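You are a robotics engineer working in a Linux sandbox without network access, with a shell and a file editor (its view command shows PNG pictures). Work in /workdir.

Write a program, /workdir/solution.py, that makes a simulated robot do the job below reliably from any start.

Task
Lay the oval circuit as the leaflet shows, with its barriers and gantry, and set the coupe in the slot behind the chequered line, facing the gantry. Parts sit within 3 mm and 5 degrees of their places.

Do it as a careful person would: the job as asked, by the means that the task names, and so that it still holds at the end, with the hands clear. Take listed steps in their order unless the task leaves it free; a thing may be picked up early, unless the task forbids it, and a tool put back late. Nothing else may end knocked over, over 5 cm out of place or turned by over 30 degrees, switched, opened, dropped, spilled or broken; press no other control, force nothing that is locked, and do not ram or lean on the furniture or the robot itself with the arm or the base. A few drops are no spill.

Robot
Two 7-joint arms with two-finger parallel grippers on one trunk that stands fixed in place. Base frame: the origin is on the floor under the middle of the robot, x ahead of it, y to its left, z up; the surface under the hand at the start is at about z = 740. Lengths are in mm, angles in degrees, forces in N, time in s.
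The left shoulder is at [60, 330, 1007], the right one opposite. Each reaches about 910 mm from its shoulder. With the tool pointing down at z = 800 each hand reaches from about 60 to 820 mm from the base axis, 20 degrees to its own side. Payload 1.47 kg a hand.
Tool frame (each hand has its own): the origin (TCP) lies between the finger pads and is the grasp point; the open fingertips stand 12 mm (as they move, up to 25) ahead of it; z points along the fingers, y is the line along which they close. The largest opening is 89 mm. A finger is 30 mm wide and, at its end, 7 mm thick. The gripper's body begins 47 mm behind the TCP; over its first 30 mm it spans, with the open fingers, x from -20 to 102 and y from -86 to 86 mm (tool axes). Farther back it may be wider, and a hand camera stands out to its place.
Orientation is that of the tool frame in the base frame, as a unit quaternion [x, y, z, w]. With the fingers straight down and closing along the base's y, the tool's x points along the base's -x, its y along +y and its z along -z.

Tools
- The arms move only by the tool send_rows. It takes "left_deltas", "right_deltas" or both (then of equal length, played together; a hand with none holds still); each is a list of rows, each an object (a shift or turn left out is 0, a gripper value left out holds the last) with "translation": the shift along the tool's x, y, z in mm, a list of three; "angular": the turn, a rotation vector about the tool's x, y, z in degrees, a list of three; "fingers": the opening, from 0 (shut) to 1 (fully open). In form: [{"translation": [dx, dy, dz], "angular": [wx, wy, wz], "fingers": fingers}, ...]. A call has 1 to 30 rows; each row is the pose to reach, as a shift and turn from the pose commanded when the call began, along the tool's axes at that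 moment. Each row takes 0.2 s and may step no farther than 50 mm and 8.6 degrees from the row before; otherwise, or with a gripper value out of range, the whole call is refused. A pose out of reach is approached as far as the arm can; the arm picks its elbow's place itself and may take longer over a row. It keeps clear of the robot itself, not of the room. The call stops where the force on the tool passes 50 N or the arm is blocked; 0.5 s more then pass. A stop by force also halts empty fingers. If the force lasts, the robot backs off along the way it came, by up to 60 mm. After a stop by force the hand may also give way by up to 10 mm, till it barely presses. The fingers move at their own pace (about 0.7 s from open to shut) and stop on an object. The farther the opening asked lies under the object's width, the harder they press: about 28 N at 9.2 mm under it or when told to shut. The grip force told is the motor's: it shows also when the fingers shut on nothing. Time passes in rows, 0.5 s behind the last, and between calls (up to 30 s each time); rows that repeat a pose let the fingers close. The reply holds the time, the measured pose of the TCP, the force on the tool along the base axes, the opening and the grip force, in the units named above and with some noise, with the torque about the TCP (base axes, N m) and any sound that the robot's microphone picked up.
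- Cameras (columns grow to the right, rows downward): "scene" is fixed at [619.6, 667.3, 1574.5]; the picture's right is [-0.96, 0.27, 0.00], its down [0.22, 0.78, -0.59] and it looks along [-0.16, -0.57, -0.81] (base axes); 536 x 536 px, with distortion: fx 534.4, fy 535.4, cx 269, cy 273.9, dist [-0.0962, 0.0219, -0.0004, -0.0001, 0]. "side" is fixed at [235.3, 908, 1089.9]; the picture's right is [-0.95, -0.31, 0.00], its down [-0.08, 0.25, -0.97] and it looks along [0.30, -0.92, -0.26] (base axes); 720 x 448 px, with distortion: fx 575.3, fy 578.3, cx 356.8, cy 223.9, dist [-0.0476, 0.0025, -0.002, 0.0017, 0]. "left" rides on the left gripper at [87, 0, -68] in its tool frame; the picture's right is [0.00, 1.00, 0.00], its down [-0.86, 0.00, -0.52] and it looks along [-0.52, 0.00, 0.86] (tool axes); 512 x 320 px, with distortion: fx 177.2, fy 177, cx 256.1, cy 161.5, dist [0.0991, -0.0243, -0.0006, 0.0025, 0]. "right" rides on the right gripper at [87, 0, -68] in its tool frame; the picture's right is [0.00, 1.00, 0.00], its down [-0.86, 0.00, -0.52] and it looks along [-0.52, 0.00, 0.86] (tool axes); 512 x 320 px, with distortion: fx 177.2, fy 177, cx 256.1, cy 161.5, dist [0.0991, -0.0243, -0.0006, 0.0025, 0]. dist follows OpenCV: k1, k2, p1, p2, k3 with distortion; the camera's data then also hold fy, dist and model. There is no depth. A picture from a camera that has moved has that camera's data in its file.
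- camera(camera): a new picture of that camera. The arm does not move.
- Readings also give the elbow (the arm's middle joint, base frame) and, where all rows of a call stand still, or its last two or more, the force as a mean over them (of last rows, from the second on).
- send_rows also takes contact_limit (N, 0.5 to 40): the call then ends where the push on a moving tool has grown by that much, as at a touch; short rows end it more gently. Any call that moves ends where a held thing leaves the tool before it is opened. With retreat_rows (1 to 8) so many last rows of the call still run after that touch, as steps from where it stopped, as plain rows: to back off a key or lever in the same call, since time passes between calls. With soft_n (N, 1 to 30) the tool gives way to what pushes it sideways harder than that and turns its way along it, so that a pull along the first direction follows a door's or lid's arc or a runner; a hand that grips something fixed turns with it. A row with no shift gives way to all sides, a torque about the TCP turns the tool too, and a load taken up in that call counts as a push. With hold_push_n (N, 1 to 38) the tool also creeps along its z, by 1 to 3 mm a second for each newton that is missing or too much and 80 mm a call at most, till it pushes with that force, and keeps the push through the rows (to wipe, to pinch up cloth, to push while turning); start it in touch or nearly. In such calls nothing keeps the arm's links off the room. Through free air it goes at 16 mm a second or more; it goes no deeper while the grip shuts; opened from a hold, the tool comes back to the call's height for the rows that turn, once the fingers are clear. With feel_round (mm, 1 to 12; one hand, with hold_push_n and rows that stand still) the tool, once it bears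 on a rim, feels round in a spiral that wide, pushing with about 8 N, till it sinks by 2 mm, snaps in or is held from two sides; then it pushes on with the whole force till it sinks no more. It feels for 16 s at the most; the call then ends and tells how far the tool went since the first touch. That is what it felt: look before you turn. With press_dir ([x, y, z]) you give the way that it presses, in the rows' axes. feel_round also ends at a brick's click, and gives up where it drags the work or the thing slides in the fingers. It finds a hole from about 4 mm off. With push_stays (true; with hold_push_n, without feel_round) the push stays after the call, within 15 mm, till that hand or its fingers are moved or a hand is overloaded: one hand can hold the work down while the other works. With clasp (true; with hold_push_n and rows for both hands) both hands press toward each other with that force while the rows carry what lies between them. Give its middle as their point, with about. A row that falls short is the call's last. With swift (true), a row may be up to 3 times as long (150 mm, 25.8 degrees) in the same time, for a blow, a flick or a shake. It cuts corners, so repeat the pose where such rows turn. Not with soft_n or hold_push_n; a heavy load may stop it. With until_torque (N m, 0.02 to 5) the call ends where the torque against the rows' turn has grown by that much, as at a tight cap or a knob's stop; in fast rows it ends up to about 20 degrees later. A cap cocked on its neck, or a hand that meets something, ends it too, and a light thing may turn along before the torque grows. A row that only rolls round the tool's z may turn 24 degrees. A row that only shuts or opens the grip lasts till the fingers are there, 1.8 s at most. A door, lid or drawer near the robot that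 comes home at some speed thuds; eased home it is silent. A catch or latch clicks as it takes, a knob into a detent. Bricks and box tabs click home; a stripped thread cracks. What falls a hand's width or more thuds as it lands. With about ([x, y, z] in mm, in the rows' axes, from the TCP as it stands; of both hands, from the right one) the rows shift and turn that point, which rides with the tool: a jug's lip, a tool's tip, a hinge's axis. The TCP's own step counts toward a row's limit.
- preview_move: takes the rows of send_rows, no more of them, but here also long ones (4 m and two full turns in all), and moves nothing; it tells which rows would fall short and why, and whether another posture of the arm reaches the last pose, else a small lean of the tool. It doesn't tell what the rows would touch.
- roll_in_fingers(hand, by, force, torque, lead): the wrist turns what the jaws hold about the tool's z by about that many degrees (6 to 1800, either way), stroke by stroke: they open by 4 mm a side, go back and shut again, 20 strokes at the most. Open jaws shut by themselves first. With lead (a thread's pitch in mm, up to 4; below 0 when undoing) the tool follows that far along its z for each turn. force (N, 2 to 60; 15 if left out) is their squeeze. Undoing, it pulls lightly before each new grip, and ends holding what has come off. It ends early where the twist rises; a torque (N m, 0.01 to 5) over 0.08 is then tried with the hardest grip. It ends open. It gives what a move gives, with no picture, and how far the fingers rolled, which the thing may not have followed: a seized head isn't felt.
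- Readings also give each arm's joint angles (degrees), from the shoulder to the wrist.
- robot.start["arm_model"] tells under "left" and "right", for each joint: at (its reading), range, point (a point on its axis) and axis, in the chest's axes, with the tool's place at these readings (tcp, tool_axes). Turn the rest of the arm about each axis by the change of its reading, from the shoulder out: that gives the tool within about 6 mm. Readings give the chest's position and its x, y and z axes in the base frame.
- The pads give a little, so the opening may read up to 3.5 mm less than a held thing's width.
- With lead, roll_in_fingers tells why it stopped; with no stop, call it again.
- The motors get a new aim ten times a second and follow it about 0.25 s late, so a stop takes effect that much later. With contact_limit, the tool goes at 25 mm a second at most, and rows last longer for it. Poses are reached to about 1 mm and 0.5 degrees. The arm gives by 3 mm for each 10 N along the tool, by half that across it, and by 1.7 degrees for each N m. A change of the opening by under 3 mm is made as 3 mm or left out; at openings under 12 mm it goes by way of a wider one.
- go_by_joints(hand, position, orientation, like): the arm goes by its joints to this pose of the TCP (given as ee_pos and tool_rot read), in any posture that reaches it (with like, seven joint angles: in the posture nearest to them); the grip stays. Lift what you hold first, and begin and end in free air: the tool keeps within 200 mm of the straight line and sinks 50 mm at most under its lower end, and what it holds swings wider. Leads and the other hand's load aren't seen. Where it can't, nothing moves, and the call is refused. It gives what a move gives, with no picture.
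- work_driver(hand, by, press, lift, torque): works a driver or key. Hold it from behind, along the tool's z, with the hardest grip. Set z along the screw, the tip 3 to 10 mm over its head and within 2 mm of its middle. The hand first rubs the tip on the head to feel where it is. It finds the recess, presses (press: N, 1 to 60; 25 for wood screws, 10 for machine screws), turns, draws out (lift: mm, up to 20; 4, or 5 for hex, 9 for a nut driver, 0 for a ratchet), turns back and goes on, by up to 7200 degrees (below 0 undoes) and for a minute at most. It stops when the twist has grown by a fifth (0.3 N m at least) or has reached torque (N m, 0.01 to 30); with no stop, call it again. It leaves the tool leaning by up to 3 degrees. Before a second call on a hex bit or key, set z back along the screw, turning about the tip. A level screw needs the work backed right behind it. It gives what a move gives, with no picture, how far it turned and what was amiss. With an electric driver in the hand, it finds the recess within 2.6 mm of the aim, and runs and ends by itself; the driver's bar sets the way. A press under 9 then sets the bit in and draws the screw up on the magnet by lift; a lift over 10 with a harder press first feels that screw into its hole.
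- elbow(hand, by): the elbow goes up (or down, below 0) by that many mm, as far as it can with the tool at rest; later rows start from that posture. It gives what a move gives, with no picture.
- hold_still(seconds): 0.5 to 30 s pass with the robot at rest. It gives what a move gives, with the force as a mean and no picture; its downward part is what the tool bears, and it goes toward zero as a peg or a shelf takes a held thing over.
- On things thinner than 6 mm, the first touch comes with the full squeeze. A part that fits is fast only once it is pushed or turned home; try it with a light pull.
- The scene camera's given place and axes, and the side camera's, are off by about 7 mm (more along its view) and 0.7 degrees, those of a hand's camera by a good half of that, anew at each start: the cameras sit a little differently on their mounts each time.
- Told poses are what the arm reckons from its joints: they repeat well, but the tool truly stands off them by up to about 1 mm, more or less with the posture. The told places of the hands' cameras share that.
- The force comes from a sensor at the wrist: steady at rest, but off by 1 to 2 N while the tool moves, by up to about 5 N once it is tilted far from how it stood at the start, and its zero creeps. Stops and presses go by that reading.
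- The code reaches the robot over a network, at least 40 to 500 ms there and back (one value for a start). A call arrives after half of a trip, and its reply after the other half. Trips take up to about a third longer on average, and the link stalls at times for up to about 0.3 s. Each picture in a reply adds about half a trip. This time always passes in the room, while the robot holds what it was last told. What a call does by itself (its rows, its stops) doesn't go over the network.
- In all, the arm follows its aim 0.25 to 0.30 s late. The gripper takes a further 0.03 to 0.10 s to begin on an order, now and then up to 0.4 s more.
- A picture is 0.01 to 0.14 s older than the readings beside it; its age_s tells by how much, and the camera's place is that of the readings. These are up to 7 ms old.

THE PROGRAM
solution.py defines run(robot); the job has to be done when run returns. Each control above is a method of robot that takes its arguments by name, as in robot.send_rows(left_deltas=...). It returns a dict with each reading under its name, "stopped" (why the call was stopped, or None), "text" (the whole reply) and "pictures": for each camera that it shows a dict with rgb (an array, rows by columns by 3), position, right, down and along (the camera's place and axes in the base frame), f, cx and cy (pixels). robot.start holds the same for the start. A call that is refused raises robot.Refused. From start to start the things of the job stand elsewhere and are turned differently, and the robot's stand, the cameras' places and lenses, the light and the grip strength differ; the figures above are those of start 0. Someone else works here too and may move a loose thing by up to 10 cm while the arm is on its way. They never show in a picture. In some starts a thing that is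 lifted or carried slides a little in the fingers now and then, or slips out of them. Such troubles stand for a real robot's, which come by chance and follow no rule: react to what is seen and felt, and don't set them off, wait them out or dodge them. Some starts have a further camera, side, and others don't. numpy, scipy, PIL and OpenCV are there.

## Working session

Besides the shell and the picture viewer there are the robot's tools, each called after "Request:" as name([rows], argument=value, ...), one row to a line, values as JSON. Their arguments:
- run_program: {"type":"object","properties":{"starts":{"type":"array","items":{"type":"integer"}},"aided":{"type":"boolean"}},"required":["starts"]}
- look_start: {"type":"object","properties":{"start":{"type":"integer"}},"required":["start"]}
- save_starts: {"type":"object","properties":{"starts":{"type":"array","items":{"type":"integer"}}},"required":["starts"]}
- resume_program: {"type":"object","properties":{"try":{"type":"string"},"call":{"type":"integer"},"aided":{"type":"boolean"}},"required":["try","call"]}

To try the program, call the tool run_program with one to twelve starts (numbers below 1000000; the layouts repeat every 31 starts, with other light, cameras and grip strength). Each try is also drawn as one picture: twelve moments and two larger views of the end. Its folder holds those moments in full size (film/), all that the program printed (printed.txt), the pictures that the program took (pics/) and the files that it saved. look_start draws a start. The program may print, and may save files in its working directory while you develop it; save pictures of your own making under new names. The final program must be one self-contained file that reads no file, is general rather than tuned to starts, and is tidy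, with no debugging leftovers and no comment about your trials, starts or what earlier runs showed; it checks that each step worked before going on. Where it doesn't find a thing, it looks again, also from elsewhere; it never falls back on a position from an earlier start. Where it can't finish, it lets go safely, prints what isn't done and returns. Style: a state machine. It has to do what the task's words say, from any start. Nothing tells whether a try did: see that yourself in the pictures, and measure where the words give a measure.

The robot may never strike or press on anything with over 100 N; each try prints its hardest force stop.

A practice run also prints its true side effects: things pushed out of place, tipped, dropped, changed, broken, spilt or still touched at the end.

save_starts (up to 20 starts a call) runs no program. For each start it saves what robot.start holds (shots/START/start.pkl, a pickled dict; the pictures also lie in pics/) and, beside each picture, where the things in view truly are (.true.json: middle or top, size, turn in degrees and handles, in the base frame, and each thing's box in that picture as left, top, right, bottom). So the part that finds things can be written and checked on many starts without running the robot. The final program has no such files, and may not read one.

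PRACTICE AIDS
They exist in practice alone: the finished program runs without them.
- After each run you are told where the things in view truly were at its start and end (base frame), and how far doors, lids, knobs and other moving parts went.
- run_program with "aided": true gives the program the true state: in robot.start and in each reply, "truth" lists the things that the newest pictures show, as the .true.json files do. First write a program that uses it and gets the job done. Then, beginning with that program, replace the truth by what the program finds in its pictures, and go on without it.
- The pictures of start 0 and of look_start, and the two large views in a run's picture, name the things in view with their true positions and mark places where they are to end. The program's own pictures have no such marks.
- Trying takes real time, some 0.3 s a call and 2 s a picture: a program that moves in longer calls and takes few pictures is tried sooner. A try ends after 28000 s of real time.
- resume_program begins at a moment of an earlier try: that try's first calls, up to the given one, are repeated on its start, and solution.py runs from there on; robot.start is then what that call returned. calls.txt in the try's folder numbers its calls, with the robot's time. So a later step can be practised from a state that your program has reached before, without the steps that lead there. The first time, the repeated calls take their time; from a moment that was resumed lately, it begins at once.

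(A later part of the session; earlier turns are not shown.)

```bash
cd /workdir; cat src/e_*.py src/f_*.py
```

```text
# ---------------------------------------------------------------- finding the parts

class Rest:
    """A way in which a part lies on level ground, and two heights at which its colour then shows."""

    def __init__(self, pose, *heights):
        self.pose, self.heights = pose, np.array(heights)


HOLLOW_UP, ARCHED = Rest(BARRIER.resting(roll=90), 3, 8), Rest(BARRIER.resting(roll=-90), 9, 14)
FACE_DOWN, ON_ONE_LEG = Rest(GANTRY.resting(pitch=94.7), 4, 10), Rest(GANTRY.resting(roll=90), 49, 54)
ON_ROOF = Rest(COUPE.resting(pitch=165.4), 9, 14)

Looks = namedtuple("Looks", "hue share good rests")
LOOKS = {
    TERMINAL: Looks("grey", 0.4, 0.5, [Rest(UPRIGHT, 2, 9)]),
    CURVE: Looks("grey", 0.4, 0.6, [Rest(UPRIGHT, 2, 9)]),
    SHORT: Looks("grey", 0.4, 0.6, [Rest(UPRIGHT, 2, 9)]),
    COUPE: Looks("orange", 0.2, 0.45, [Rest(UPRIGHT, 9, 14), ON_ROOF]),
    GANTRY: Looks("yellow", 0.35, 0.6, [Rest(UPRIGHT, 44, 54), FACE_DOWN, ON_ONE_LEG]),
    BARRIER: Looks("pale", 0.6, 0.62, [Rest(UPRIGHT, 2, 14), ARCHED, HOLLOW_UP]),
}
SEARCH_CELL = 2.0
SEARCH_X, SEARCH_Y = np.arange(TABLE_EDGE, 280, SEARCH_CELL), np.arange(-580, 580, SEARCH_CELL)
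LEVELS = [-MAT_THICKNESS, 0.0, TRACK_HEIGHT]


class Part:
    """One of the set's parts, where it was last seen, and the place on the circuit that it has taken."""

    def __init__(self, model, pose):
        self.model, self.pose, self.place = model, pose, None

    @property
    def cloud(self):
        return apply(self.pose, self.model.cloud)

    @property
    def middle(self):
        return apply(self.pose, self.model.middle)

    @property
    def rest(self):
        return max(LOOKS[self.model].rests, key=lambda rest: rest.pose[2, :3] @ self.pose[2, :3])

    @property
    def toppled(self):
        return self.rest.pose is not UPRIGHT


def hue_map(view, hue):
    """How well each pixel's colour suits a kind of part, from 0 to 1, with narrow marks filled in."""
    image = np.maximum(blur(view.image, 0.7), 0) + 4
    red, green, blue = np.moveaxis(image / image.sum(2, keepdims=True), 2, 0)
    light, yellowness = image.mean(2), (green - blue) / np.maximum(red - blue, 0.05)

    def ramp(value, zero, one):
        return np.clip((value - zero) / (one - zero), 0, 1)

    neutral = ramp(red - blue, 0.11, 0.06)
    suits = {"grey": ramp(green - (red + blue) / 2, 0.10, 0.05) * neutral * ramp(light, 150, 110),
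             "pale": ramp(green - red, 0.10, 0.05) * np.max([neutral, ramp(light, 110, 85), ramp(yellowness, 0.3, 0.15)], 0),
             "yellow": ramp(green - blue, 0.12, 0.17) * ramp(red - green, -0.01, 0.02) * ramp(yellowness, 0.5, 0.62),
             "orange": ramp(red - blue, 0.22, 0.30) * ramp(yellowness, 0.55, 0.43)}[hue]
    size = 11 if hue == "yellow" else 5
    return cv2.morphologyEx(suits, cv2.MORPH_CLOSE, cv2.getStructuringElement(cv2.MORPH_ELLIPSE, (size, size)))


def stencil(model, pose, height):
    """Weights on a level raster round a part's origin: above 0 on what reaches this height, below 0 beside it."""
    half = int(np.linalg.norm(model.corners, axis=1).max() / SEARCH_CELL) + 6
    mask = np.zeros((4 * (2 * half + 1),) * 2, np.uint8)
    for solid in model.solids:
        points = apply(pose, solid.points)
        if points[:, 2].max() > height:
            for face in solid.faces:
                fill(mask, (points[face][:, 1::-1] / SEARCH_CELL + half + 0.5) * 4 - 0.5, 1)
    away = cv2.distanceTransform(1 - mask, cv2.DIST_L2, 3) * SEARCH_CELL / 4
    inside, beside = (cv2.resize(np.float32(area), None, fx=0.25, fy=0.25, interpolation=cv2.INTER_AREA)
                      for area in (away < 0.6, (away > 4) & (away < 10)))
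    return inside / inside.sum() - 1.2 * beside / beside.sum()


def candidates(model, rest, heights, views, maps, area):
    """Poses in an area at which the views' colours suggest a part that rests in this way, the likeliest first."""
    plan = top_down(views, maps, SEARCH_X, SEARCH_Y, heights)
    breadth = int((np.ptp(model.corners, axis=0)[:2].min() + 14) / SEARCH_CELL) | 1
    plan = cv2.morphologyEx(plan, cv2.MORPH_TOPHAT, np.ones((breadth, breadth), np.uint8))
    poses = [frame(yaw=yaw) @ rest for yaw in np.arange(0, 360, 7.5)]
    scores = np.array([cv2.filter2D(plan, -1, stencil(model, pose, heights[0]), borderType=cv2.BORDER_CONSTANT) for pose in poses])
    best, quarter, found = scores.max(0), len(poses) // 4, []
    for i, j in np.argwhere((best > 0.15) & area & (best == cv2.dilate(best, np.ones((9, 9))))):
        turns = scores[:, i, j]
        first = turns.argmax()
        second = (first + quarter + np.roll(turns, -first - quarter)[:2 * quarter + 1].argmax()) % len(poses)
        found += [(turns[k], frame(SEARCH_X[i], SEARCH_Y[j]) @ poses[k]) for k in (first, second) if turns[k] > 0.7 * turns[first]]
    return [pose for _, pose in sorted(found, key=lambda entry: -entry[0])]


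def share_in_view(part, view, values=None):
    """The share of a part that a view shows, each point weighted by a map of the view if one is given."""
    limit = np.array(view.usable.shape[::-1]) - 1
    cols, rows = pixels = np.rint(np.clip(view.pixels(part.cloud[::7]), 0, limit)).astype(int).T
    shown = view.usable[rows, cols] & (pixels.T % limit > 0).all(1)
    return np.mean(shown if values is None else shown * values[rows, cols])


def neighbours(part, others):
    return [other for other in others if np.linalg.norm(other.middle - part.middle) < 170]


def overlap(part, others):
    """The share of a part that lies inside other parts."""
    clouds = [other.cloud for other in neighbours(part, others)]
    return np.mean(cKDTree(np.vstack(clouds)).query(part.cloud[::3])[0] < 3.5) if clouds else 0.0


def supports(part, others):
    """The other parts that a part lies on."""
    return [other for other in neighbours(part, others) if other.middle[2] < part.middle[2] - 2
            and np.mean(cKDTree(other.cloud[:, :2]).query(part.cloud[::5, :2])[0] < 4) > 0.15]


def clear_views(part, views, others, count=2):
    """The views that show a part largest and most fully, without the other parts save those that it lies on."""
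    def best(views, count):
        scores = [share_in_view(part, view) ** 2 / np.linalg.norm(part.middle - view.pose[:3, 3]) for view in views]
        return [views[i] for i in np.argsort(scores)[::-1][:count] if scores[i] > max(0.45 * max(scores), 3e-4)]

    below = supports(part, others)
    return best([view.without(other for other in others if other not in below) for view in best(views, count + 1)], count)


def measure(part, views, others, stages=(2, 1, 0)):
    """Fits a part near its pose, as lying flat on the table, the mat or the track unless the views tell otherwise."""
    model, rest, views = part.model, part.rest.pose, clear_views(part, views, others)
    footing = part.pose @ inverse(rest)
    level = min(LEVELS + [STAND_HEIGHT] * (model is COUPE), key=lambda level: abs(level - footing[2, 3]))
    flat = fit(model, levelled(footing, level) @ rest, views, FLAT, stages, rest)
    if 0.35 < flat.match < 0.8:
        shifts = ([along_arc(CURVE_RADIUS, angle, 0) for angle in (-14, -7, 7, 14)] if model is CURVE
                  else [frame(10), frame(-10), frame(0, 10), frame(0, -10)])
        retries = [fit(model, flat.pose @ inverse(rest) @ shift @ rest, views, FLAT, axes=rest) for shift in shifts]
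        flat = max([flat] + retries, key=lambda result: result.match)
    askew = tilt_of(footing) > 2 or abs(footing[2, 3] - level) > 2
    free = fit(model, part.pose if askew else flat.pose, views, FREE, (1, 0) if flat.match > 0.8 else (2, 1, 0), rest)
    margin = 0.05 if len(views) < 2 or supports(part, others) else 0.02
    return flat if flat.match > free.match - margin else free


def plausible(part, views, others):
    """Whether a part is well in view, has its colour, and lies on the table, the mat, the stand or another part."""
    lowest, inside, views = part.cloud[:, 2].min(), overlap(part, others), clear_views(part, views, others)
    rests = -MAT_THICKNESS - 3 < lowest < 3 + STAND_HEIGHT * (part.model is COUPE) or (lowest > 0 and inside > 0)
    shown = max([share_in_view(part, view) for view in views], default=0)
    coloured = max([share_in_view(part, view, hue_map(view, LOOKS[part.model].hue)) for view in views], default=0)
    if DEBUG: print('       coloured %.2f shown %.2f lowest %.1f inside %.2f' % (coloured, shown, lowest, inside))  # dev
    return rests and inside < (0.5 if supports(part, others) else 0.3) and shown > 0.6 and coloured > LOOKS[part.model].share * shown


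def guesses(model, count, views, known, area):
    """Parts that the views' colours suggest: first beside the known parts, then on top of them."""
    hue, _, _, rests = LOOKS[model]
    maps = [hue_map(view, hue) for view in views]
    beside = [values * view.without(known).usable for view, values in zip(views, maps)]
    for rest in rests:
        for pose in candidates(model, rest.pose, rest.heights, views, beside, area)[:6 + 3 * count]:
            if overlap(Part(model, pose), known) < 0.45:
                yield Part(model, pose)
    for rest in rests if known else []:
        poses = candidates(model, raised(rest.pose, TRACK_HEIGHT), rest.heights + TRACK_HEIGHT, views, maps, area)
        yield from itertools.islice((Part(model, pose) for pose in poses if supports(Part(model, pose), known)), 6)


def search(model, count, views, known, area, hints=(), disproved=()):
    """Up to so many parts of one kind that the views show, apart from the known ones; hints are poses to try too."""
    good, found, sure = LOOKS[model].good, [], []
    for guess in itertools.chain(guesses(model, count, views, known, area), (Part(model, pose) for pose in hints)):
        if overlap(guess, sure) > 0.45:
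            continue
        result = measure(guess, views, known, (3, 2, 1, 0))
        part = Part(model, result.pose)
        refuted = sum(other.model is model and overlap(part, [other]) > 0.8 for other in disproved) > 1
        if DEBUG: print('    ', model.name, six(guess.pose), six(result.pose), round(result.match, 2), round(result.seen), round(overlap(part, known + sure), 2), plausible(part, views, known + sure))  # dev
        if result.match > good and not refuted and plausible(part, views, known + sure):
            found.append((result.match, part))
            sure += [part] if result.match > good + 0.15 else []
            if len(sure) == count:
                return sure
    chosen = []
    for _, part in sorted(found, key=lambda entry: -entry[0]):
        if overlap(part, chosen) < 0.3:
            chosen.append(part)
    return chosen[:count]


# ---------------------------------------------------------------- the arms

FULL_OPENING = 89.0
DOWN = frame(pitch=180)


def fingertip(opening):
    """How far the fingertips stand ahead of the TCP: the fingers swing forward as they shut."""
    return 12 + np.sqrt(55 ** 2 - (opening / 2 - 9) ** 2) - np.sqrt(55 ** 2 - (FULL_OPENING / 2 - 9) ** 2)


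def hide_fingers(view, mount, opening, margin):
    """Marks the hand's own fingers in its camera's view as unusable."""
    inner, tip = opening / 2, fingertip(opening)
    pad = [(x, y, z) for x in (-15, 15) for y in (inner, inner + 7) for z in (tip, tip - 42)]
    bracket = [(x, y, z) for x in (-9, 9) for y in (inner + 5, inner + 13.5) for z in (tip - 6, tip - 42)]
    link = [(x, y, z) for x in (-18, 18) for y, z in ((inner + 2, tip - 40), (inner + 17, tip - 38), (inner + 42, tip - 62),
                                                       (inner + 42, -75), (0, -75))]
    body = [(x, y, -47) for x in (-20, 40) for y in (0, 60)]
    mask = np.zeros(view.usable.shape, np.uint8)
    for points, side in itertools.product((pad, bracket, link, body), (1, -1)):
        pixels = project(view.lens, apply(inverse(mount), np.array(points) * [1, side, 1]))
        fill(mask, cv2.convexHull(np.float32(pixels))[:, 0], 1)
    view.usable &= cv2.dilate(mask, np.ones((2 * margin + 1,) * 2, np.uint8)) == 0


class Linkage:
    """One arm's kinematics, in the base frame."""

    def __init__(self, start, name):
        model = start["arm_model"][name]
        chest = rigid(np.array(start["chest axes"]).T, start["chest position"])
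        self.zero, self.limits = np.array(model["at"]), np.array(model["range"])
        self.points = apply(chest, model["point"])
        axes = np.array(model["axis"]) @ chest[:3, :3].T
        self.axes = axes / np.linalg.norm(axes, axis=1)[:, None]
        self.tool = chest @ rigid(Rotation.from_matrix(np.array(model["tool_axes"]).T).as_matrix(), model["tcp"])

    def forward(self, joints):
        """The tool's pose, and a point on and the direction of each joint's axis."""
        turns = Rotation.from_rotvec(self.axes * (joints - self.zero)[:, None], degrees=True).as_matrix()
        rotation, shift, points, axes = np.eye(3), np.zeros(3), [], []
        for turn, point, axis in zip(turns, self.points, self.axes):
            points.append(rotation @ point + shift)
            axes.append(rotation @ axis)
            rotation = rotation @ turn
            shift = points[-1] - rotation @ point
        return rigid(rotation, shift) @ self.tool, np.array(points), np.array(axes)

    def solve(self, pose, joints, moving=slice(None), steps=12):
        """Joint angles near the given ones that reach a pose, or None."""
        joints = np.array(joints, float)
        for _ in range(steps):
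            tool, points, axes = self.forward(joints)
            error = np.r_[(pose[:3, 3] - tool[:3, 3]) / 300, Rotation.from_matrix(pose[:3, :3] @ tool[:3, :3].T).as_rotvec()]
            if abs(error).max() < 2e-3:
                return joints
            jacobian = np.vstack([np.cross(axes, tool[:3, 3] - points).T / 300, axes.T])[:, moving]
            step = jacobian.T @ np.linalg.solve(jacobian @ jacobian.T + 1e-3 * np.eye(6), error)
            joints[moving] += np.degrees(step) * min(1, 0.5 / abs(step).max())
        return None

    def upright(self, pose):
        """The posture for a pose with the elbow straight up, or None."""
        out = pose[:2, 3] - self.points[0, :2]
        joints = np.array([np.degrees(np.arctan2(out[1], out[0])) * self.axes[0, 2], 25, 0, 105, 0, 50, 0])
        tool, _, axes = self.forward(joints)
        joints[6] = wrap(yaw_of(pose) - yaw_of(tool)) * np.sign(axes[6, 2])
        joints = self.solve(pose, joints, [0, 1, 3, 4, 5, 6], 25)
        if joints is not None:
            joints[6] = wrap(joints[6])
        return joints

    def slack(self, joints):
        """The degrees left before the nearest joint limit."""
        return min((joints - self.limits[:, 0]).min(), (self.limits[:, 1] - joints).min())


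class Slipped(Exception):
    """The part in an arm's fingers has left them."""


def rows_between(start, end, pace):
    step = step_between(start, end)
    count = int(max(np.linalg.norm(step[:3]) / pace, np.linalg.norm(step[3:]) / 7)) + 1
    return [start @ nudge(step * (i + 1) / count) for i in range(count)]


class Arm:
    """Moves one arm and takes its camera's pictures. Its poses are in the mat's frame."""

    def __init__(self, robot, name):
        self.robot, self.name = robot, name
        self.side = 1 if name == "left" else -1
        self.linkage = Linkage(robot.start, name)
        self.note(robot.start)
        self.aim = self.told
        self.told_mount = inverse(self.told) @ View(robot.start["pictures"][name]).told
        self.mount = self.told_mount
        self.mat = NOMINAL_MAT
        self.drift = np.zeros(6)
        self.calibrated = False
        self.empty_opening = None
        self.rows = []

    def note(self, reply):
        name = self.name
        self.told = rigid(Rotation.from_quat(reply[name + "_tool_rot"]).as_matrix(), reply[name + "_ee_pos"])
        self.joints = np.array(reply[name + "_joint angles"])
        self.opening, self.force = reply[name + "_opening"], np.array(reply[name + "_force"])
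        self.stopped = reply.get("stopped")

    def on_mat(self, pose):
        pose = inverse(self.mat) @ pose
        return rigid(nudge(self.drift)[:3, :3] @ pose[:3, :3], pose[:3, 3] + self.drift[:3])

    def in_base(self, pose):
        return self.mat @ rigid(nudge(-self.drift)[:3, :3] @ pose[:3, :3], pose[:3, 3] - self.drift[:3])

    @property
    def pose(self):
        return self.on_mat(self.told)

    @property
    def loaded(self):
        return self.empty_opening is not None

    def keep_aim(self, aim):
        """Keeps track of the commanded pose, from which rows count; the arm stands near it unless it was halted."""
        miss = step_between(aim, self.told)
        usual = np.repeat([0.7, 0.3], 3)
        halted = self.stopped or (abs(miss) > 3 * usual).any()
        self.aim = self.told if halted else aim @ nudge(miss - np.clip(miss, -usual, usual))

    def send(self, poses, opening=None, **options):
        """Plays one row for each pose."""
        aims, rows = [self.in_base(pose) for pose in poses], []
        for aim in aims:
            step = step_between(self.aim, aim)
            rows.append({"translation": step[:3].tolist(), "angular": step[3:].tolist()})
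            if opening is not None:
                rows[-1]["fingers"] = float(np.clip(opening / FULL_OPENING, 0, 1))
        self.note(self.robot.send_rows(**{self.name + "_deltas": rows}, **options))
        self.keep_aim(aims[-1])
        if self.loaded and self.opening < self.empty_opening + 1.5:
            self.empty_opening = None
            raise Slipped

    def move(self, *poses, pace=30.0, **options):
        """Goes straight from pose to pose; tells whether it got to the last."""
        legs = zip((self.on_mat(self.aim),) + poses, poses)
        return self.follow([row for start, end in legs for row in rows_between(start, end, pace)], **options)

    def follow(self, path, **options):
        """Goes through poses that lie one row apart; tells whether it got to the last."""
        self.rows = [self.pose] + path
        for first in range(0, len(path), 26):
            part = path[first:first + 26]
            self.send(part, **options)
            distance, angle = gap_between(self.pose, part[-1])
            if self.stopped or distance > 5 or angle > 2:
                return False
        return True

    def lower(self, by, **options):
        return self.move(raised(self.on_mat(self.aim), -by), **options)

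    def settle(self, pose, point=(0, 0, 0), **options):
        """Goes to a pose, and steps sideways till a point of the tool is as near to its place as the arm's steps allow."""
        self.move(pose, **options)
        for _ in range(2):
            miss = (apply(pose, point) - apply(self.pose, point))[:2]
            if self.stopped or np.linalg.norm(miss) < 0.6:
                break
            self.move(frame(*miss * 0.75) @ self.on_mat(self.aim), **options)

    def grip(self, width):
        """Shuts the fingers hard on a part; tells whether they stopped at about its width."""
        asked = max(width - 12, 0)
        self.send([self.on_mat(self.aim)], asked)
        if max(width - 5, 2) < self.opening < width + 3:
            self.empty_opening = asked
        return self.loaded

    def open(self, opening):
        self.empty_opening = None
        self.send([self.on_mat(self.aim)], opening)

    def last_stretch(self):
        """Poses, a little apart, that the hand went through just before it came to rest."""
        here = self.pose
        now = int(np.argmin([sum(gap_between(here, row)) for row in self.rows]))
        return [here] + rows_between(here, self.rows[max(now - 2, 0)], 8)

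    def travel(self, pose):
        """Goes by the joints to a pose in free air, elbow up; tells whether it got there."""
        target = self.in_base(pose)
        joints = self.linkage.upright(target)
        if joints is None:
            return False
        try:
            self.note(self.robot.go_by_joints(hand=self.name, position=target[:3, 3].tolist(), like=joints.tolist(),
                                              orientation=Rotation.from_matrix(target[:3, :3]).as_quat().tolist()))
        except self.robot.Refused:
            return False
        self.keep_aim(target)
        return not self.stopped and gap_between(self.pose, pose)[0] < 8

    def picture(self):
        view = View(self.robot.camera(camera=self.name)["pictures"][self.name])
        hide_fingers(view, self.mount, self.opening, 2 if self.calibrated else 12)
        balance(view)
        view.arm, view.pose = self, inverse(self.mat) @ self.told @ self.mount
        return view

    def calibration_picture(self, arms, views):
        """Takes a picture and, if the grid shows in it, calibrates with it and the earlier views; returns it in a list."""
        view = self.picture()
        shift = np.eye(4) if views else find_mat([view], np.eye(4), 45, [0])
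        if shift is None:
            return []
        view.pose = inverse(shift) @ view.pose
        view.doubt = locate_camera(view, (8.0, 1.5), (14, 8, 4, 2, 1.5, 1.5))
        if view.doubt == np.inf:
            return []
        calibrate(arms, views + [view])
        return [view]

    def look(self):
        """Takes a picture, and learns from the mat's grid in it where the hand truly is."""
        view = self.picture()
        locate_camera(view, (1.0, 0.25), (4, 2, 1.5))
        reckoned, seen = inverse(self.mat) @ self.told, view.pose @ inverse(self.mount)
        turn = Rotation.from_matrix(seen[:3, :3] @ reckoned[:3, :3].T).as_rotvec(degrees=True)
        self.drift = np.r_[seen[:3, 3] - reckoned[:3, 3], turn]
        return view


def calibrate(arms, views):
    """Finds where the mat lies and how the hands' cameras truly sit, from views located on its grid."""
    views = [view for view in views if view.doubt < 1.5]
    guess = arms[0].mat

    def unpack(values):
        fixes = {arm: nudge(values[3 + 6 * i:9 + 6 * i]) for i, arm in enumerate(arms)}
        return guess @ frame(values[0], values[1], yaw=values[2]), fixes

    def errors(values):
        mat, fixes = unpack(values)
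        misses = [step_between(mat @ view.pose, view.told @ fixes[view.arm]) / np.repeat([0.7, 0.2], 3) for view in views]
        return np.concatenate(misses + [values[:3] / 50, values[3:] / np.tile(np.repeat([4, 0.5], 3), len(arms))])

    mat, fixes = unpack(least_squares(errors, np.zeros(3 + 6 * len(arms)), loss="soft_l1", f_scale=2).x)
    for arm in arms:
        arm.mat, arm.mount, arm.drift = mat, arm.told_mount @ fixes[arm], np.zeros(6)
        arm.calibrated = sum(view.arm is arm for view in views) >= 3
```

```bash
cd /workdir; cat src/g_*.py
```

```text
# ---------------------------------------------------------------- planning a carry

Grip = namedtuple("Grip", "tool entry width effort stance", defaults=[UPRIGHT])
Place = namedtuple("Place", "name model pose")
Plan = namedtuple("Plan", "arm part grip opening target place")

TRANSIT_HEIGHT = 135.0
SHORTEST_REACH, LONGEST_REACH = 235.0, 712.0
WRIST_TO_TCP = 247.0


def grips_at(site, width, leans, effort=0.0, bite=0.0):
    """The tool poses on a part for either way round and each lean.

    The fingertips go past the site by the bite; with no bite, their lower corner stays level with it.
    """
    grips = []
    for turn, lean in itertools.product((0, 180), sorted({sign * lean for lean in leans for sign in (1, -1)})):
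        tip = frame(pitch=lean) if bite else frame(-0.25 * lean, 0, 15 * np.sin(np.radians(abs(lean))), pitch=lean)
        tool = site @ frame(yaw=turn) @ tip @ DOWN @ frame(z=bite - fingertip(width))
        grips.append(Grip(tool, tool, width, effort + (min(abs(lean), 36) / 12) ** 2))
    return grips


def slanted(grips, site, rolls):
    """Grips that meet a light, thin wall at a slant, for more reach; it tips over to the pads as they shut."""
    return [grip._replace(entry=site @ frame(roll=roll) @ inverse(site) @ grip.tool, effort=grip.effort + 3 + (roll / 12) ** 2)
            for grip, roll in itertools.product(grips, rolls)]


GRIPS = {
    CURVE: [grip for angle in (0, 12, -12) for grip in
            grips_at(along_arc(CURVE_RADIUS, angle, 2) @ frame(0, 1), 57.8, (0, 10, 20), abs(angle) / 6)],
    SHORT: [grip for x in (0, 12, -12) for grip in grips_at(frame(x, 0, 2), 55.8, (0, 10, 20), abs(x) / 6)],
    BARRIER: ([grip for angle in (0, 6, -6) for grip in
               grips_at(along_arc(BARRIER_RADIUS, angle, 3) @ frame(0, 0.5), 3.4, (0, 10, 20, 30), abs(angle) / 3)]
              + grips_at(frame(0, 0.5, 11), 3.4, [0], 8)
              + slanted(grips_at(frame(0, 0.5, 6), 3.4, (0, 12)), frame(0, 0.5, 8), (-22, -13, 13, 22))),
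    GANTRY: grips_at(frame(z=48.3), 56.5, (0, 10, 20, 35), 0, 14) + grips_at(frame(z=48.3, yaw=90), 12.8, (0, 10, 20), 4, 8),
    # Fingers that point slightly toward the coupe's tail would come down on its rear wheels.
    COUPE: ([grip for lean, z in ((0, 6.7), (8, 6.0), (16, 5.4)) for grip in grips_at(frame(-2, 0, z), 32.6, [lean])
             if not -0.2 < grip.tool[0, 2] < -0.1]
            + grips_at(frame(z=2, yaw=90), 70, (0, 12), 8)),
}


def lying_grips(rest, point, yaw, width, leans, stance=None):
    """Grips on a point of a toppled part, which is then let go in the given stance, or else as it lay."""
    site = rigid(rest.pose[:3, :3].T, point) @ frame(yaw=yaw)
    return [grip._replace(stance=rest.pose if stance is None else stance) for grip in grips_at(site, width, leans)]


# These grips turn a toppled part upright, or far enough for it to fall on its feet.
RIGHTING = {
    HOLLOW_UP: [grip for side in (1, -1) for lean, z in ((35, 6), (45, 9), (55, 11))
                for grip in lying_grips(HOLLOW_UP, (side * BARRIER_HOLE[0], 11, z), 90, 9.5, [lean], frame(z=17))],
    ARCHED: lying_grips(ARCHED, (0, 3, 8), 0, 16, [0], BARRIER.resting(roll=-40)),
    FACE_DOWN: lying_grips(FACE_DOWN, (4, 0, 48), 0, 56.5, (35, 45, 55), UPRIGHT),
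    ON_ONE_LEG: lying_grips(ON_ONE_LEG, (0, 8, 48), 90, 12.8, [45], UPRIGHT),
    ON_ROOF: lying_grips(ON_ROOF, (-8, 0, 15), 0, 32.6, [55], COUPE.resting(pitch=65)),
}
# These need less room, and only move it.
SHIFTING = {
    HOLLOW_UP: [grip for side in (1, -1) for point, yaw, width in (((30 * side, 2, 8), 0, 16), ((37.1 * side, 11, 7), 90, 9.5))
                for grip in lying_grips(HOLLOW_UP, point, yaw, width, (0, 15))],
    ARCHED: [grip for point in ((0, 5, 8), (22, 8, 8), (-22, 8, 8)) for grip in lying_grips(ARCHED, point, 0, 16, (0, 15))],
    FACE_DOWN: [grip for point, yaw, width in (((3, 0, 48), 0, 56.5), ((3, 0, 48.3), 90, 15.2), ((3, 23.5, 25), 0, 7), ((3, -23.5, 25), 0, 7))
                for grip in lying_grips(FACE_DOWN, point, yaw, width, (0, 15))],
    ON_ONE_LEG: lying_grips(ON_ONE_LEG, (0, 8, 48), 90, 12.8, (0, 15)),
    ON_ROOF: [grip for point in ((-4, 0, 12), (-10, 0, 8.5)) for grip in lying_grips(ON_ROOF, point, 0, 32.6, (0, 15))],
}


def circuit_places(terminal):
    """Where the parts go, in the leaflet's order."""
    bends = [("far right", 1, 135), ("far left", -1, -135), ("near right", 1, 45), ("near left", -1, -45)]
    bends = [(name, terminal @ frame(side * SHORT_LENGTH, -CURVE_RADIUS, yaw=yaw)) for name, side, yaw in bends]
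    return ([Place(name + " curve", CURVE, centre @ frame(0, -CURVE_RADIUS)) for name, centre in bends]
            + [Place(name + " short straight", SHORT, terminal @ frame(side * SHORT_LENGTH / 2, -2 * CURVE_RADIUS))
               for name, side in (("right", 1), ("left", -1))]
            + [Place(name + " barrier", BARRIER, centre @ frame(0, -BARRIER_RADIUS, TRACK_HEIGHT)) for name, centre in bends]
            + [Place("gantry", GANTRY, terminal @ frame(GANTRY_PEGS[0], 0, TRACK_HEIGHT)),
               Place("coupe", COUPE, terminal @ frame(COUPE_PLACE, 0, TRACK_HEIGHT))])


def alike(model, pose):
    """The poses in which a part looks the same as in this one."""
    return [pose, pose @ frame(yaw=180)] if model in (SHORT, GANTRY) else [pose]


def way_in(plan):
    """The pose above which a carry ends: the coupe comes to its place from the infield, not over the gantry."""
    return plan.target @ frame(-10, -CURVE_RADIUS) if plan.place and plan.part.model is COUPE else plan.target


def hand_boxes(width, opening):
    """Low and high corners of boxes round the hand's +y half while its fingers go between these openings."""
    outer, tip = opening / 2, fingertip(width)
    return np.array([[(-15, width / 2, tip - 42), (15, outer + 7, tip)],
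                     [(-8, width / 2, tip - 42), (8, outer + 14, tip - 8)],
                     [(-15, 0, -47), (15, outer + 19, tip - 41)],
                     [(-8, 0, -60), (8, outer + 33, tip - 48)],
                     [(-8, 0, -80), (8, outer + 51, tip - 59)],
                     [(-22, 0, -100), (35, 54, -47)],
                     [(35, 0, -110), (95, 15, -64)],
                     [(95, 0, -110), (110, 15, -76)],
                     [(-45, 0, -200), (45, 60, -100)]])


@functools.cache
def hand_points(width, opening):
    grids = [np.stack(np.meshgrid(*np.linspace(low, high, 4).T), -1).reshape(-1, 3) for low, high in hand_boxes(width, opening)]
    return np.vstack(grids + [grid * [1, -1, 1] for grid in grids])


def load_points(model, hold, width):
    """Points of the hand and of what it holds, in the tool's axes."""
    return np.vstack([apply(hold, model.cloud[::9]), apply(hold, model.corners), hand_points(width, width)])


def reach_cost(arm, tool):
    """How awkward a tool pose is for an arm that has to stretch or fold up for it; infinite where it must not go."""
    tool, tilt = arm.in_base(tool), tilt_of(tool @ DOWN)
    stretch = np.linalg.norm(apply(tool, [0, 0, -WRIST_TO_TCP]) - arm.linkage.points[0])
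    spare = stretch - SHORTEST_REACH - 1.5 * tilt
    if spare < 0 or stretch > LONGEST_REACH or arm.side * tool[1, 3] < -130 or tilt > 62:
        return np.inf
    return (max(stretch - 560, 0) / 110) ** 2 + max(stretch - 690, 0) / 8 + (max(80 - spare, 0) / 50) ** 2


def transit_height(tool):
    return TRANSIT_HEIGHT + 1.5 * max(tilt_of(tool @ DOWN) - 20, 0)


def overhead(tool):
    """The pose at transit height from which the hand goes down to a tool pose."""
    tool = tool @ frame(z=-40)
    return raised(tool, max(transit_height(tool) - tool[2, 3], 10))


def distance_between(first, second):
    """The level distance between two clouds."""
    return cKDTree(first[:, :2]).query(second[::2, :2])[0].min()


class Surroundings:
    """What a hand and its load have to keep clear of: the other parts, the mat, the table and the leaflet."""

    CELL, CORNER = 4, np.array([-450, -750])

    def __init__(self, parts, leaflet):
        self.points, self.leaflet = np.vstack([part.cloud for part in parts]), leaflet
        self.relief = np.full((230, 375), TRACK_HEIGHT, np.float32)
        np.maximum.at(self.relief, self.cells(self.points), self.points[:, 2])
        self.relief = cv2.dilate(self.relief, np.ones((7, 7)))

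    def cells(self, points):
        return tuple(np.clip((points[:, :2] - self.CORNER) // self.CELL, 0, np.array(self.relief.shape) - 1).astype(int).T)

    def leaflet_room(self, points):
        """How far points stay from the space that the leaflet may take up."""
        x, y, z = points.T
        ahead = (LEAFLET_FOOT - x) * np.sin(LEAFLET_SLOPE) + (z + MAT_THICKNESS) * np.cos(LEAFLET_SLOPE)
        return np.max([ahead, self.leaflet[0] - y, y - self.leaflet[1]], 0).min()

    def hand_room(self, tool, width, opening):
        """The hand's distance from what is nearest; 0 where it would touch the mat or the table."""
        corners = apply(tool, hand_points(width, opening))
        floor = np.where((abs(corners[:, :2]) < MAT_HALF).all(1), 0, -MAT_THICKNESS)
        room = min(self.leaflet_room(corners) + 5, 10.0 * (corners[:, 2] > floor - 0.5).all())
        near = np.hypot(*(self.points[:, :2] - tool[:2, 3]).T) < 125 + 2 * tilt_of(tool @ DOWN)
        points = apply(inverse(tool), self.points[near])
        points[:, 1] = abs(points[:, 1])
        for low, high in hand_boxes(width, opening):
            room = np.linalg.norm(points - np.clip(points, low, high), axis=1).min(initial=room)
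        return room

    def best_opening(self, tool, width, gaps):
        """The cost of and the opening for putting the hand in a place; the cost is infinite where it does not fit."""
        choices = []
        for gap in gaps:
            room = self.hand_room(tool, width, width + 2 * gap)
            choices.append((np.inf if room < 0.8 else max(0, 5 - room) + (max(gaps) - gap) / 4, width + 2 * gap))
        return min(choices)

    def carry_path(self, start, end, turn, bow, load):
        """Tool poses that lift a load and take it low over the parts to above the end, bowed toward the robot."""
        rest = Rotation.from_matrix(start[:3, :3].T @ frame(yaw=-turn)[:3, :3] @ end[:3, :3]).as_rotvec(degrees=True)
        way = end[:3, 3] - start[:3, 3]
        count = int(max((np.linalg.norm(way) + 2 * bow) / 26, (abs(turn) + np.linalg.norm(rest)) / 5.5)) + 3
        poses = []
        for share in np.linspace(0, 1, 3 * count + 1):
            eased = share - 0.07 * np.sin(2 * np.pi * share)
            rotation = (frame(yaw=turn * eased) @ start @ nudge(np.r_[0, 0, 0, rest * eased]))[:3, :3]
            poses.append(rigid(rotation, start[:3, 3] + way * eased - [bow * np.sin(np.pi * share) ** 2, 0, 0]))
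        loads = [apply(pose, load) for pose in poses]
        needs = np.array([pose[2, 3] + max((self.relief[self.cells(points)] - points[:, 2]).max(), 1) + 13
                          for pose, points in zip(poses, loads)])
        apart = abs(np.arange(len(poses))[::3, None] - np.arange(len(poses)))
        heights = (needs - 4 * np.maximum(apart - 3, 0)).max(1)
        lift = heights[0] - start[2, 3]
        return ([raised(start, by) for by in np.linspace(0, lift, int(lift / 10) + 2)[1:-1]]
                + [raised(pose, height - pose[2, 3]) for pose, height in zip(poses[::3], heights)])

    def passable(self, arm, joints, path, load):
        """Whether an arm can follow a path from these joint angles, clear of the leaflet and of the wall on its right."""
        for pose in path:
            joints = arm.linkage.solve(arm.in_base(pose), joints)
            if joints is None or arm.linkage.slack(joints) < 6 or self.leaflet_room(apply(pose, load)) < -5:
                return False
            elbow = arm.linkage.forward(joints)[1][3]
            if apply(inverse(arm.mat), elbow)[1] < -480 and elbow[1] < arm.linkage.points[0, 1] - 40:
                return False
        return True

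    def route(self, arm, joints, start, end, load):
        """The lowest carry path that the arm can follow, turning either way round; None if there is none."""
        change = end[:3, :3] @ start[:3, :3].T
        short = np.degrees(np.arctan2(change[1, 0] - change[0, 1], change[0, 0] + change[1, 1]))
        middle = (start[0, 3] + end[0, 3]) / 2
        least = np.clip(middle - 30, 0, np.linalg.norm(end[:2, 3] - start[:2, 3]) / 5)
        bows = [least] + [least + more for more in (45, 90) if middle - least - more > -90]
        for turn in (short, short - np.copysign(360, short)):
            paths = [self.carry_path(start, end, turn, bow, load) for bow in bows]
            for path in sorted(paths, key=lambda path: sum(pose[2, 3] - min(start[2, 3], end[2, 3]) for pose in path))[:2]:
                if self.passable(arm, joints, path + [end], load):
                    return path
        return None


class Planner:
    """Chooses the next part to carry, the hand and grip for it, and free spots."""

    def __init__(self, arms, parts, leaflet, penalty):
        self.arms, self.parts, self.leaflet, self.penalty = arms, parts, leaflet, penalty

    def around(self, part):
        return Surroundings([other for other in self.parts if other is not part], self.leaflet)

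    def options(self, part, grips, targets, place, around):
        """The ways to take a part to one of the targets that leave room for the hand, each with its cost."""
        options = []
        for grip in grips:
            start, poses = part.pose @ grip.entry, [target @ grip.stance for target in targets]
            reaches = [(reach_cost(arm, start) + reach_cost(arm, pose @ grip.tool), arm, pose) for arm in self.arms for pose in poses]
            reaches = [entry for entry in reaches if entry[0] < np.inf]
            cost, opening = around.best_opening(start, grip.width, (9, 4, 2.5)) if reaches else (np.inf, None)
            cost += grip.effort + (tilt_of(start @ DOWN) / 20) ** 2 + 8 * max(-start[2, 0] - 0.35, 0)
            for reach, arm, pose in reaches if cost < np.inf else []:
                plan, end = Plan(arm, part, grip, opening, pose, place), pose @ grip.tool
                total = (cost + reach + self.penalty(plan) + around.best_opening(end, grip.width, (2.5,))[0] / 3
                         + abs(wrap(yaw_of(end) - yaw_of(start))) / 200 + np.linalg.norm(end[:2, 3] - start[:2, 3]) / 400)
                options.append((total, plan))
        return options

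    @staticmethod
    def workable(plan, around):
        """Whether the arm's joints allow all of a plan."""
        arm, start = plan.arm, plan.part.pose @ plan.grip.entry
        joints = arm.linkage.upright(arm.in_base(overhead(start)))
        if joints is None or arm.linkage.slack(joints) < 7:
            return False
        joints = arm.linkage.solve(arm.in_base(start), joints)
        load = load_points(plan.part.model, inverse(plan.grip.tool), plan.grip.width)
        return joints is not None and around.route(arm, joints, start, way_in(plan) @ plan.grip.tool, load) is not None

    def cheapest(self, part, grips, targets, place, around, dearest=np.inf):
        """The cost of the cheapest workable plan that takes a part to one of the targets, and that plan."""
        for cost, plan in sorted(self.options(part, grips, targets, place, around), key=lambda option: option[0])[:16]:
            if cost < dearest and self.workable(plan, around):
                return cost, plan
        return np.inf, None

    def straight_to(self, part, place, around):
        grips = [] if part.toppled else GRIPS[part.model]
        return self.cheapest(part, grips, alike(part.model, place.pose), place, around)

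    @staticmethod
    def free_spots(model, stance, taken):
        """Level poses on the mat, well clear of the taken points, over which a part may be let go in a stance."""
        taken, outline, spots = cKDTree(np.vstack(taken)[:, :2]), apply(stance, model.cloud[::23]), []
        for x, y, yaw in itertools.product(range(-125, 126, 25), range(-375, 376, 25), range(0, 360, 45)):
            pose = frame(x, y, 0, yaw)
            points = apply(pose, outline)[:, :2]
            beside_stand = (points[:, 0] > 35) & (points[:, 1] < -305)
            if (abs(points) < MAT_HALF - 8).all() and not beside_stand.any() and taken.query(points, distance_upper_bound=28)[0].min() > 27:
                spots.append(pose)
        return spots

    def to_free_spot(self, part, grips, around, reserved, aim, onward=None):
        """The cost of and a plan for setting a part down near a pose; onward gives the cost of going on from there."""
        def awkwardness(spot):
            reach = sorted(min(reach_cost(arm, spot @ frame(z=30) @ DOWN), 9) for arm in self.arms)
            return reach[0] + (reach[1] if onward else 0) + gap_between(spot, aim)[0] / 200

        spots = sorted(self.free_spots(part.model, grips[0].stance, [around.points] + reserved), key=awkwardness)
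        best = np.inf, None
        for spot in spots[:16] + spots[16::max(len(spots) // 40, 1) | 1]:
            cost, plan = self.cheapest(part, grips, [spot], None, around, best[0])
            if plan and onward:
                cost += onward(Part(part.model, plan.target))
            if cost < best[0]:
                best = cost, plan
            if best[0] < (7 if onward else 4):
                break
        return best

    def aside(self, part, reserved, place=None):
        """The cost of and a plan for setting a part down in a free spot; given a place, one from which it can go on there.

        A toppled part is stood up on the way, or else is first taken to where there is room for that.
        """
        def to_place(moved):
            return self.straight_to(moved, place, around)[0]

        def to_its_feet(moved):
            spots = [moved.pose @ inverse(part.rest.pose) @ frame(yaw=yaw) for yaw in range(0, 360, 90)]
            return self.cheapest(moved, RIGHTING[part.rest], spots, None, around)[0]

        around = self.around(part)
        if not part.toppled:
            return self.to_free_spot(part, GRIPS[part.model], around, reserved, *(place.pose, to_place) if place else [part.pose])
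        cost, plan = self.to_free_spot(part, RIGHTING[part.rest], around, reserved, part.pose)
        return (cost, plan) if plan else self.to_free_spot(part, SHIFTING[part.rest], around, reserved, part.pose, to_its_feet)

    def next_carry(self, place, reserved):
        """The next carry toward filling a place: straight there, by way of a free spot, or of a part that is in the way."""
        loose = [part for part in self.parts if part.place is None]
        suitable = [part for part in loose if part.model is place.model]
        site = apply(place.pose, place.model.cloud)
        in_the_way = [part for part in loose if supports(part, [other for other in self.parts if other.place])
                      or distance_between(site, part.cloud) < 7]
        if len(in_the_way) == 1 and in_the_way[0] in suitable:
            suitable, in_the_way = in_the_way, []
        if not in_the_way:
            choices = [(np.inf, None)]
            for part in suitable:
                cost, plan = self.straight_to(part, place, self.around(part))
                choices.append((cost - 1.5 * (distance_between(np.vstack(reserved), part.cloud) < 20), plan))
            for part in suitable if min(cost for cost, _ in choices) > 12 else []:
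                cost, plan = self.aside(part, [], place)
                choices.append((cost + 5, plan))
            plan = min(choices, key=lambda choice: choice[0])[1]
            if plan:
                return plan
            crowded = np.vstack([site] + [part.cloud for part in suitable])
            gaps = {part: distance_between(crowded, part.cloud) for part in loose if part not in suitable}
            in_the_way = sorted((part for part in gaps if gaps[part] < 45), key=gaps.get)
        for part in in_the_way:
            plan = self.aside(part, reserved + [other.cloud for other in suitable if other is not part])[1]
            if plan:
                return plan
        return None

    def way_aside(self, plan, hold, reserved):
        """A free spot for the part that is already in the hand; None if the arm can reach none."""
        arm, part, grip = plan[:3]
        around, load, here = self.around(part), load_points(part.model, hold, grip.width), arm.pose @ hold
        poses = [spot @ grip.stance for spot in self.free_spots(part.model, grip.stance, [around.points] + reserved)]
        for pose in sorted(poses, key=lambda pose: np.dot(gap_between(here, pose), (1, 0.7)))[:200]:
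            end = pose @ inverse(hold)
            if (reach_cost(arm, end) + around.best_opening(end, grip.width, (2.5,))[0] < np.inf
                    and around.route(arm, arm.joints, arm.pose, end, load)):
                return pose
        return None
```

```bash
cd /workdir; sed -n 1,290p src/h_*.py
```

```text
# ---------------------------------------------------------------- the job

SET = {TERMINAL: 1, CURVE: 4, SHORT: 2, COUPE: 1, GANTRY: 1, BARRIER: 4}
RIM = {CURVE: 10.0, SHORT: 10.0, BARRIER: 8.0, GANTRY: 8.0, COUPE: 3.0}
GUIDE_PIN = np.array([25.0, 0.0, 0.0])
HOVER = 4.0
SURVEY = [(-80, 215, -12), (60, 215, -12), (0, 340, -90), (0, 110, -90)]
SECOND_SURVEY = [(70, 100, -30), (-90, 90, -30), (70, 350, -20), (-80, 360, -20), (-50, 440, -90), (80, 440, -90)]
PARKED = {"left": (380, 450, 1020), "right": (330, -330, 1050)}
IN_HAND = np.array([3, 0.4, 3, 0.5, 5, 0.7])
JUST_GRIPPED = np.array([3, 1, 0.01, 0.01, 0.01, 2])
JUST_TIPPED = np.array([0.01, 1, 3, 0.01, 0.01, 2])
LAID = np.array([2, 2, 0.01, 0.01, 0.01, 2])
MOST_APPROACHES, MOST_SETBACKS, MOST_INSPECTIONS = 70, 8, 3

Joint = namedtuple("Joint", "point pose")


def about(point, turn):
    return frame(*point) @ turn @ inverse(frame(*point))


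def rolled(arm, pose, joints):
    """The pose rolled toward the middle of the wrist's range, so that the camera sees from another side."""
    return pose @ frame(yaw=arm.side * np.copysign(60, joints[6]))


class Pecks:
    """Where to try a joint next, given where it did not go in."""

    def __init__(self):
        self.grid = np.stack(np.meshgrid(*[np.arange(-3, 3.1, 0.25)] * 2, indexing="ij"), -1)
        self.belief = 1 / (1 + (self.grid ** 2).sum(-1) / 0.8) ** 2.5

    def next(self):
        return self.grid.reshape(-1, 2)[cv2.blur(self.belief, (5, 5), borderType=cv2.BORDER_CONSTANT).argmax()]

    def failed(self, aimed, landed):
        for spot, factor in ((landed, 0.1), (aimed, 0.5)):
            self.belief[np.linalg.norm(self.grid - spot, axis=-1) < 0.7] *= factor


class Job:
    """The state machine: each state does one step, checks it and returns the next state."""

    def __init__(self, robot):
        self.robot = robot
        self.arms = [Arm(robot, "left"), Arm(robot, "right")]
        self.parked = set()
        self.parts, self.places, self.wanted = [], [], dict(SET)
        self.lost, self.disproved, self.setbacks = [], [], []
        self.planner = self.plan = self.hold = None
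        self.approaches = self.inspections = self.retries = 0

    def run(self):
        state = self.locate_mat
        while state:
            trace(self, state)  # dev
            try:
                state = state()
            except Slipped:
                state = self.recover
            except self.robot.Refused as refusal:
                print("A move was refused:", refusal)
                state = self.report if state in (self.abandon, self.finish) else self.abandon

    # ------------------------------------------------------------ moving about

    @staticmethod
    def rise(arm):
        lack = transit_height(arm.pose) - arm.pose[2, 3]
        if lack > 5:
            arm.lower(-lack)

    def park(self, arm):
        if arm not in self.parked:
            self.rise(arm)
            if arm.travel(arm.on_mat(frame(*PARKED[arm.name], yaw=-25 * arm.side) @ DOWN)):
                self.parked.add(arm)

    def go_over(self, arm, pose):
        """Takes an empty hand to a pose above the mat, with the other hand out of the way."""
        for other in self.arms:
            if other is not arm:
                self.park(other)
        self.parked.discard(arm)
        self.rise(arm)
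        return arm.travel(pose)

    def viewpoints(self, spots):
        arms = sorted(self.arms, key=lambda arm: arm in self.parked)
        return [(arm, frame(x, arm.side * y, TRANSIT_HEIGHT, arm.side * yaw) @ DOWN) for arm in arms for x, y, yaw in spots]

    def vantages(self, point):
        """Two poses of a hand from which its camera sees a point from different sides."""
        point = np.clip(point[:2], (-150, -470), (150, 520))
        for back, arm in itertools.product((0, 40, 80, 120), sorted(self.arms, key=lambda arm: arm in self.parked)):
            out = point - apply(inverse(arm.mat), arm.linkage.points[0])[:2]
            x, y = point - back * out / np.linalg.norm(out)
            poses = [frame(x, y, TRANSIT_HEIGHT, np.degrees(np.arctan2(out[1], out[0])) - arm.side * turn) @ DOWN for turn in (25, 100)]
            if reach_cost(arm, poses[0]) < 2:
                return [(arm, pose) for pose in poses]
        return []

    # ------------------------------------------------------------ keeping track of the parts

    def others(self, part):
        return [other for other in self.parts if other is not part]

    def missing(self):
        counts = {model: count - sum(part.model is model for part in self.parts) for model, count in self.wanted.items()}
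        return {model: count for model, count in counts.items() if count > 0}

    def search_area(self, middle=(0, 0), radius=np.inf):
        """The cells of the search raster that lie on the table, beside the leaflet and round a point."""
        x, y, (low, high) = SEARCH_X[:, None], SEARCH_Y, self.planner.leaflet
        return ((x > TABLE_EDGE + 10) & ((x < LEAFLET_FOOT + 20) | (y < low) | (y > high))
                & (np.hypot(x - middle[0], y - middle[1]) < radius))

    def find_missing(self, views):
        for model, count in self.missing().items():
            self.parts += search(model, count, views, self.parts, self.search_area(), disproved=self.disproved)

    def lose(self, part, hints=()):
        """Forgets where a part is, so that it is looked for, first near its last pose."""
        note('LOSE', part.model.name, six(part.pose))  # dev
        self.parts.remove(part)
        self.lost.append((part, hints))
        self.disproved.append(part)

    def look(self, arm):
        """Takes a picture, and checks that the loose parts that it shows well are still there."""
        view = arm.look()
        for part in [part for part in self.parts if not part.place and np.linalg.norm(part.middle - view.pose[:3, 3]) < 280]:
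            views = clear_views(part, [view], self.others(part))
            if views and share_in_view(part, views[0]) > 0.8:
                result = fit(part.model, part.pose, views, FLAT, (1, 0), part.rest.pose)
                note('refresh', part.model.name, result.match, step_between(part.pose, result.pose))  # dev
                if result.match < LOOKS[part.model].good - 0.2 or gap_between(part.pose, result.pose)[0] > 6:
                    self.lose(part)
        return view

    def look_from(self, viewpoints):
        return [self.look(arm) for arm, pose in viewpoints if self.go_over(arm, pose)]

    def examine(self, part, views):
        """Measures a part anew; tells whether the views show it, and else has it looked for."""
        result = measure(part, views, self.others(part))
        note('examine', part.model.name, result.match, round(result.seen), six(result.pose), step_between(part.pose, result.pose))  # dev
        if result.match < LOOKS[part.model].good - 0.12 * (gap_between(part.pose, result.pose)[0] < 3):
            self.lose(part)
            return False
        part.pose = result.pose
        return True

    # ------------------------------------------------------------ the circuit

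    def open_places(self):
        return [place for place in self.places if not any(part.place is place for part in self.parts)]

    def reserved(self):
        return [apply(place.pose, place.model.cloud) for place in self.open_places()]

    def hosts(self, place):
        """The laid pieces of track that a part in this place joins or stands on."""
        track = [part for part in self.parts if part.place and part.place is not place and part.model.ends]
        if not place.model.ends:
            return [part for part in track if gap_between(part.place.pose, place.pose)[0] < 55]
        return [part for part in track if any(gap_between(place.pose @ own, part.place.pose @ end)[0] < 5
                                              for own in place.model.ends for end in part.model.ends)]

    def joints(self, place):
        """For each host of a place: the point of the part that meets it, and the part's pose that fits there."""
        joints = []
        for host in self.hosts(place):
            points = [end[:3, 3] for end in place.model.ends] or [GUIDE_PIN * (place.model is COUPE)]
            point = min(points, key=lambda point: np.linalg.norm(apply(place.pose, point) - host.middle))
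            fitting = host.pose @ inverse(host.place.pose) @ place.pose
            if place.model.ends:
                turn = np.clip(wrap(yaw_of(place.pose) - yaw_of(fitting)), -0.4, 0.4)
                fitting = fitting @ about(point, frame(yaw=turn))
            joints.append(Joint(point, fitting))
        return joints

    def sits_in(self, pose, place):
        """Whether a part in this pose has gone home in a place, judged against the track beside or under it."""
        def near(fitting):
            miss = step_between(fitting, pose)
            return np.hypot(*miss[:2]) < slack and abs(miss[2]) < 2.2 and np.hypot(*miss[3:5]) < 3.2 and abs(miss[5]) < 3.5

        slack = 2.0 if place.model is COUPE else 4.0
        return any(near(joint.pose) for joint in self.joints(place))

    def take_stock(self):
        """Counts the parts that sit in an open place as laid."""
        for place, part in itertools.product(self.open_places(), self.parts):
            for pose in alike(part.model, part.pose) if part.model is place.model and not part.place else []:
                if self.sits_in(pose, place):
                    part.pose, part.place = levelled(pose, place.pose[2, 3]), place

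    def measure_hosts(self, place, view):
        for host in self.hosts(place):
            seen = fit(host.model, host.pose, [view.without(self.others(host))], LAID, (2, 1, 0))
            note('host', host.place.name, seen.match, round(seen.seen), step_between(host.pose, seen.pose)[[0, 1, 5]], step_between(host.place.pose, seen.pose)[[0, 1, 5]])  # dev
            if seen.seen > 3500 and seen.match > 0.5:
                host.pose = seen.pose

    def setback(self, reason):
        """Notes that the plan failed, so that another is preferred."""
        print(f"Setback with a {self.plan.part.model.name}: {reason}")
        note('SETBACK', reason)  # dev
        self.setbacks.append(self.plan)

    def penalty(self, plan):
        """The extra cost of a plan like one that failed, or of one whose camera would look away from the joint."""
        tool = inverse(plan.target @ plan.grip.tool)
        blind = plan.place and plan.part.model.ends and all(apply(tool, host.middle)[0] < 0 for host in self.hosts(plan.place))
        return 3 * bool(blind) + 4 * sum(failed.arm is plan.arm and failed.grip is plan.grip
                                         and (failed.part is plan.part or plan.part.toppled) for failed in self.setbacks)

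    # ------------------------------------------------------------ the part in the hand

    def load_at(self, point):
        return apply(self.plan.arm.pose @ self.hold, point)

    def bring(self, pose, **options):
        return self.plan.arm.move(pose @ inverse(self.hold), **options)

    def look_at_load(self):
        """Measures how the part sits in the fingers, and its hosts; tells whether its hold is still known well."""
        arm, part, _, _, _, place = self.plan
        view = arm.look()
        part.pose = arm.pose @ self.hold
        result = fit(part.model, part.pose, [view], IN_HAND, (1, 0), self.hold)
        if result.match < LOOKS[part.model].good:
            wider = fit(part.model, part.pose, [view], 3 * IN_HAND, (3, 2, 1, 0), self.hold)
            result = max(result, wider, key=lambda result: result.match)
        moved = view.pixels(apply(result.pose, part.model.cloud)) - view.pixels(part.cloud)
        slid = np.linalg.norm(moved, axis=1).mean() > 3
        note('load', result.match, round(result.seen), step_between(part.pose, result.pose), 'px', np.linalg.norm(moved, axis=1).mean())  # dev
        sharp = bool(part.model.ends) and result.match > LOOKS[part.model].good
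        if sharp or slid:
            part.pose, self.hold = result.pose, inverse(arm.pose) @ result.pose
        self.measure_hosts(place, view)
        return sharp or not slid

    def peck(self, pose, point, clear, depth):
        """Tries spots round a pose of the held part, from clear above it, till its point sinks to that depth under it."""
        arm, pecks, wanted = self.plan.arm, Pecks(), apply(pose, point)
        for _ in range(8):
            offset = pecks.next()
            arm.settle(frame(*offset, clear) @ pose @ inverse(self.hold), apply(self.hold, point), pace=4, contact_limit=8)
            before = self.load_at(point) - wanted  # dev
            arm.lower(self.load_at(point)[2] - wanted[2] + depth, pace=1.5, contact_limit=3)
            miss = self.load_at(point) - wanted
            note('peck', offset, before, miss, bool(arm.stopped), arm.force[2])  # dev
            if miss[2] < -depth / 2:
                return True
            pecks.failed(offset, miss[:2])
            arm.lower(miss[2] - clear)
        return False

    def feel_for_pin(self, pose):
        """Corrects the coupe's hold by the height at which its guide pin touches the track beside the slot."""
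        arm = self.plan.arm
        self.bring(pose @ frame(0, -4.2, HOVER), pace=4, contact_limit=6)
        arm.lower(HOVER + 5, pace=1.5, contact_limit=3)
        error = self.load_at(GUIDE_PIN)[2] - apply(pose, GUIDE_PIN)[2]
        note('pin', error, arm.force[2], bool(arm.stopped))  # dev
        self.hold = inverse(arm.pose) @ raised(arm.pose @ self.hold, -error)
        arm.lower(-HOVER)

    # ------------------------------------------------------------ states: finding out

    def locate_mat(self):
        """Finds the mat in the first pictures, or in new ones with the arms out of the way."""
        pictures = self.robot.start["pictures"]
        for _ in range(2):
            mat = find_mat([View(picture) for picture in pictures.values()], NOMINAL_MAT, 240, range(-12, 13, 3))
            if mat is not None:
                for arm in self.arms:
                    arm.mat = mat
                return self.survey
            for arm in self.arms:
                self.park(arm)
            pictures = {name: self.robot.camera(camera=name)["pictures"][name] for name in pictures}
        return self.finish
```

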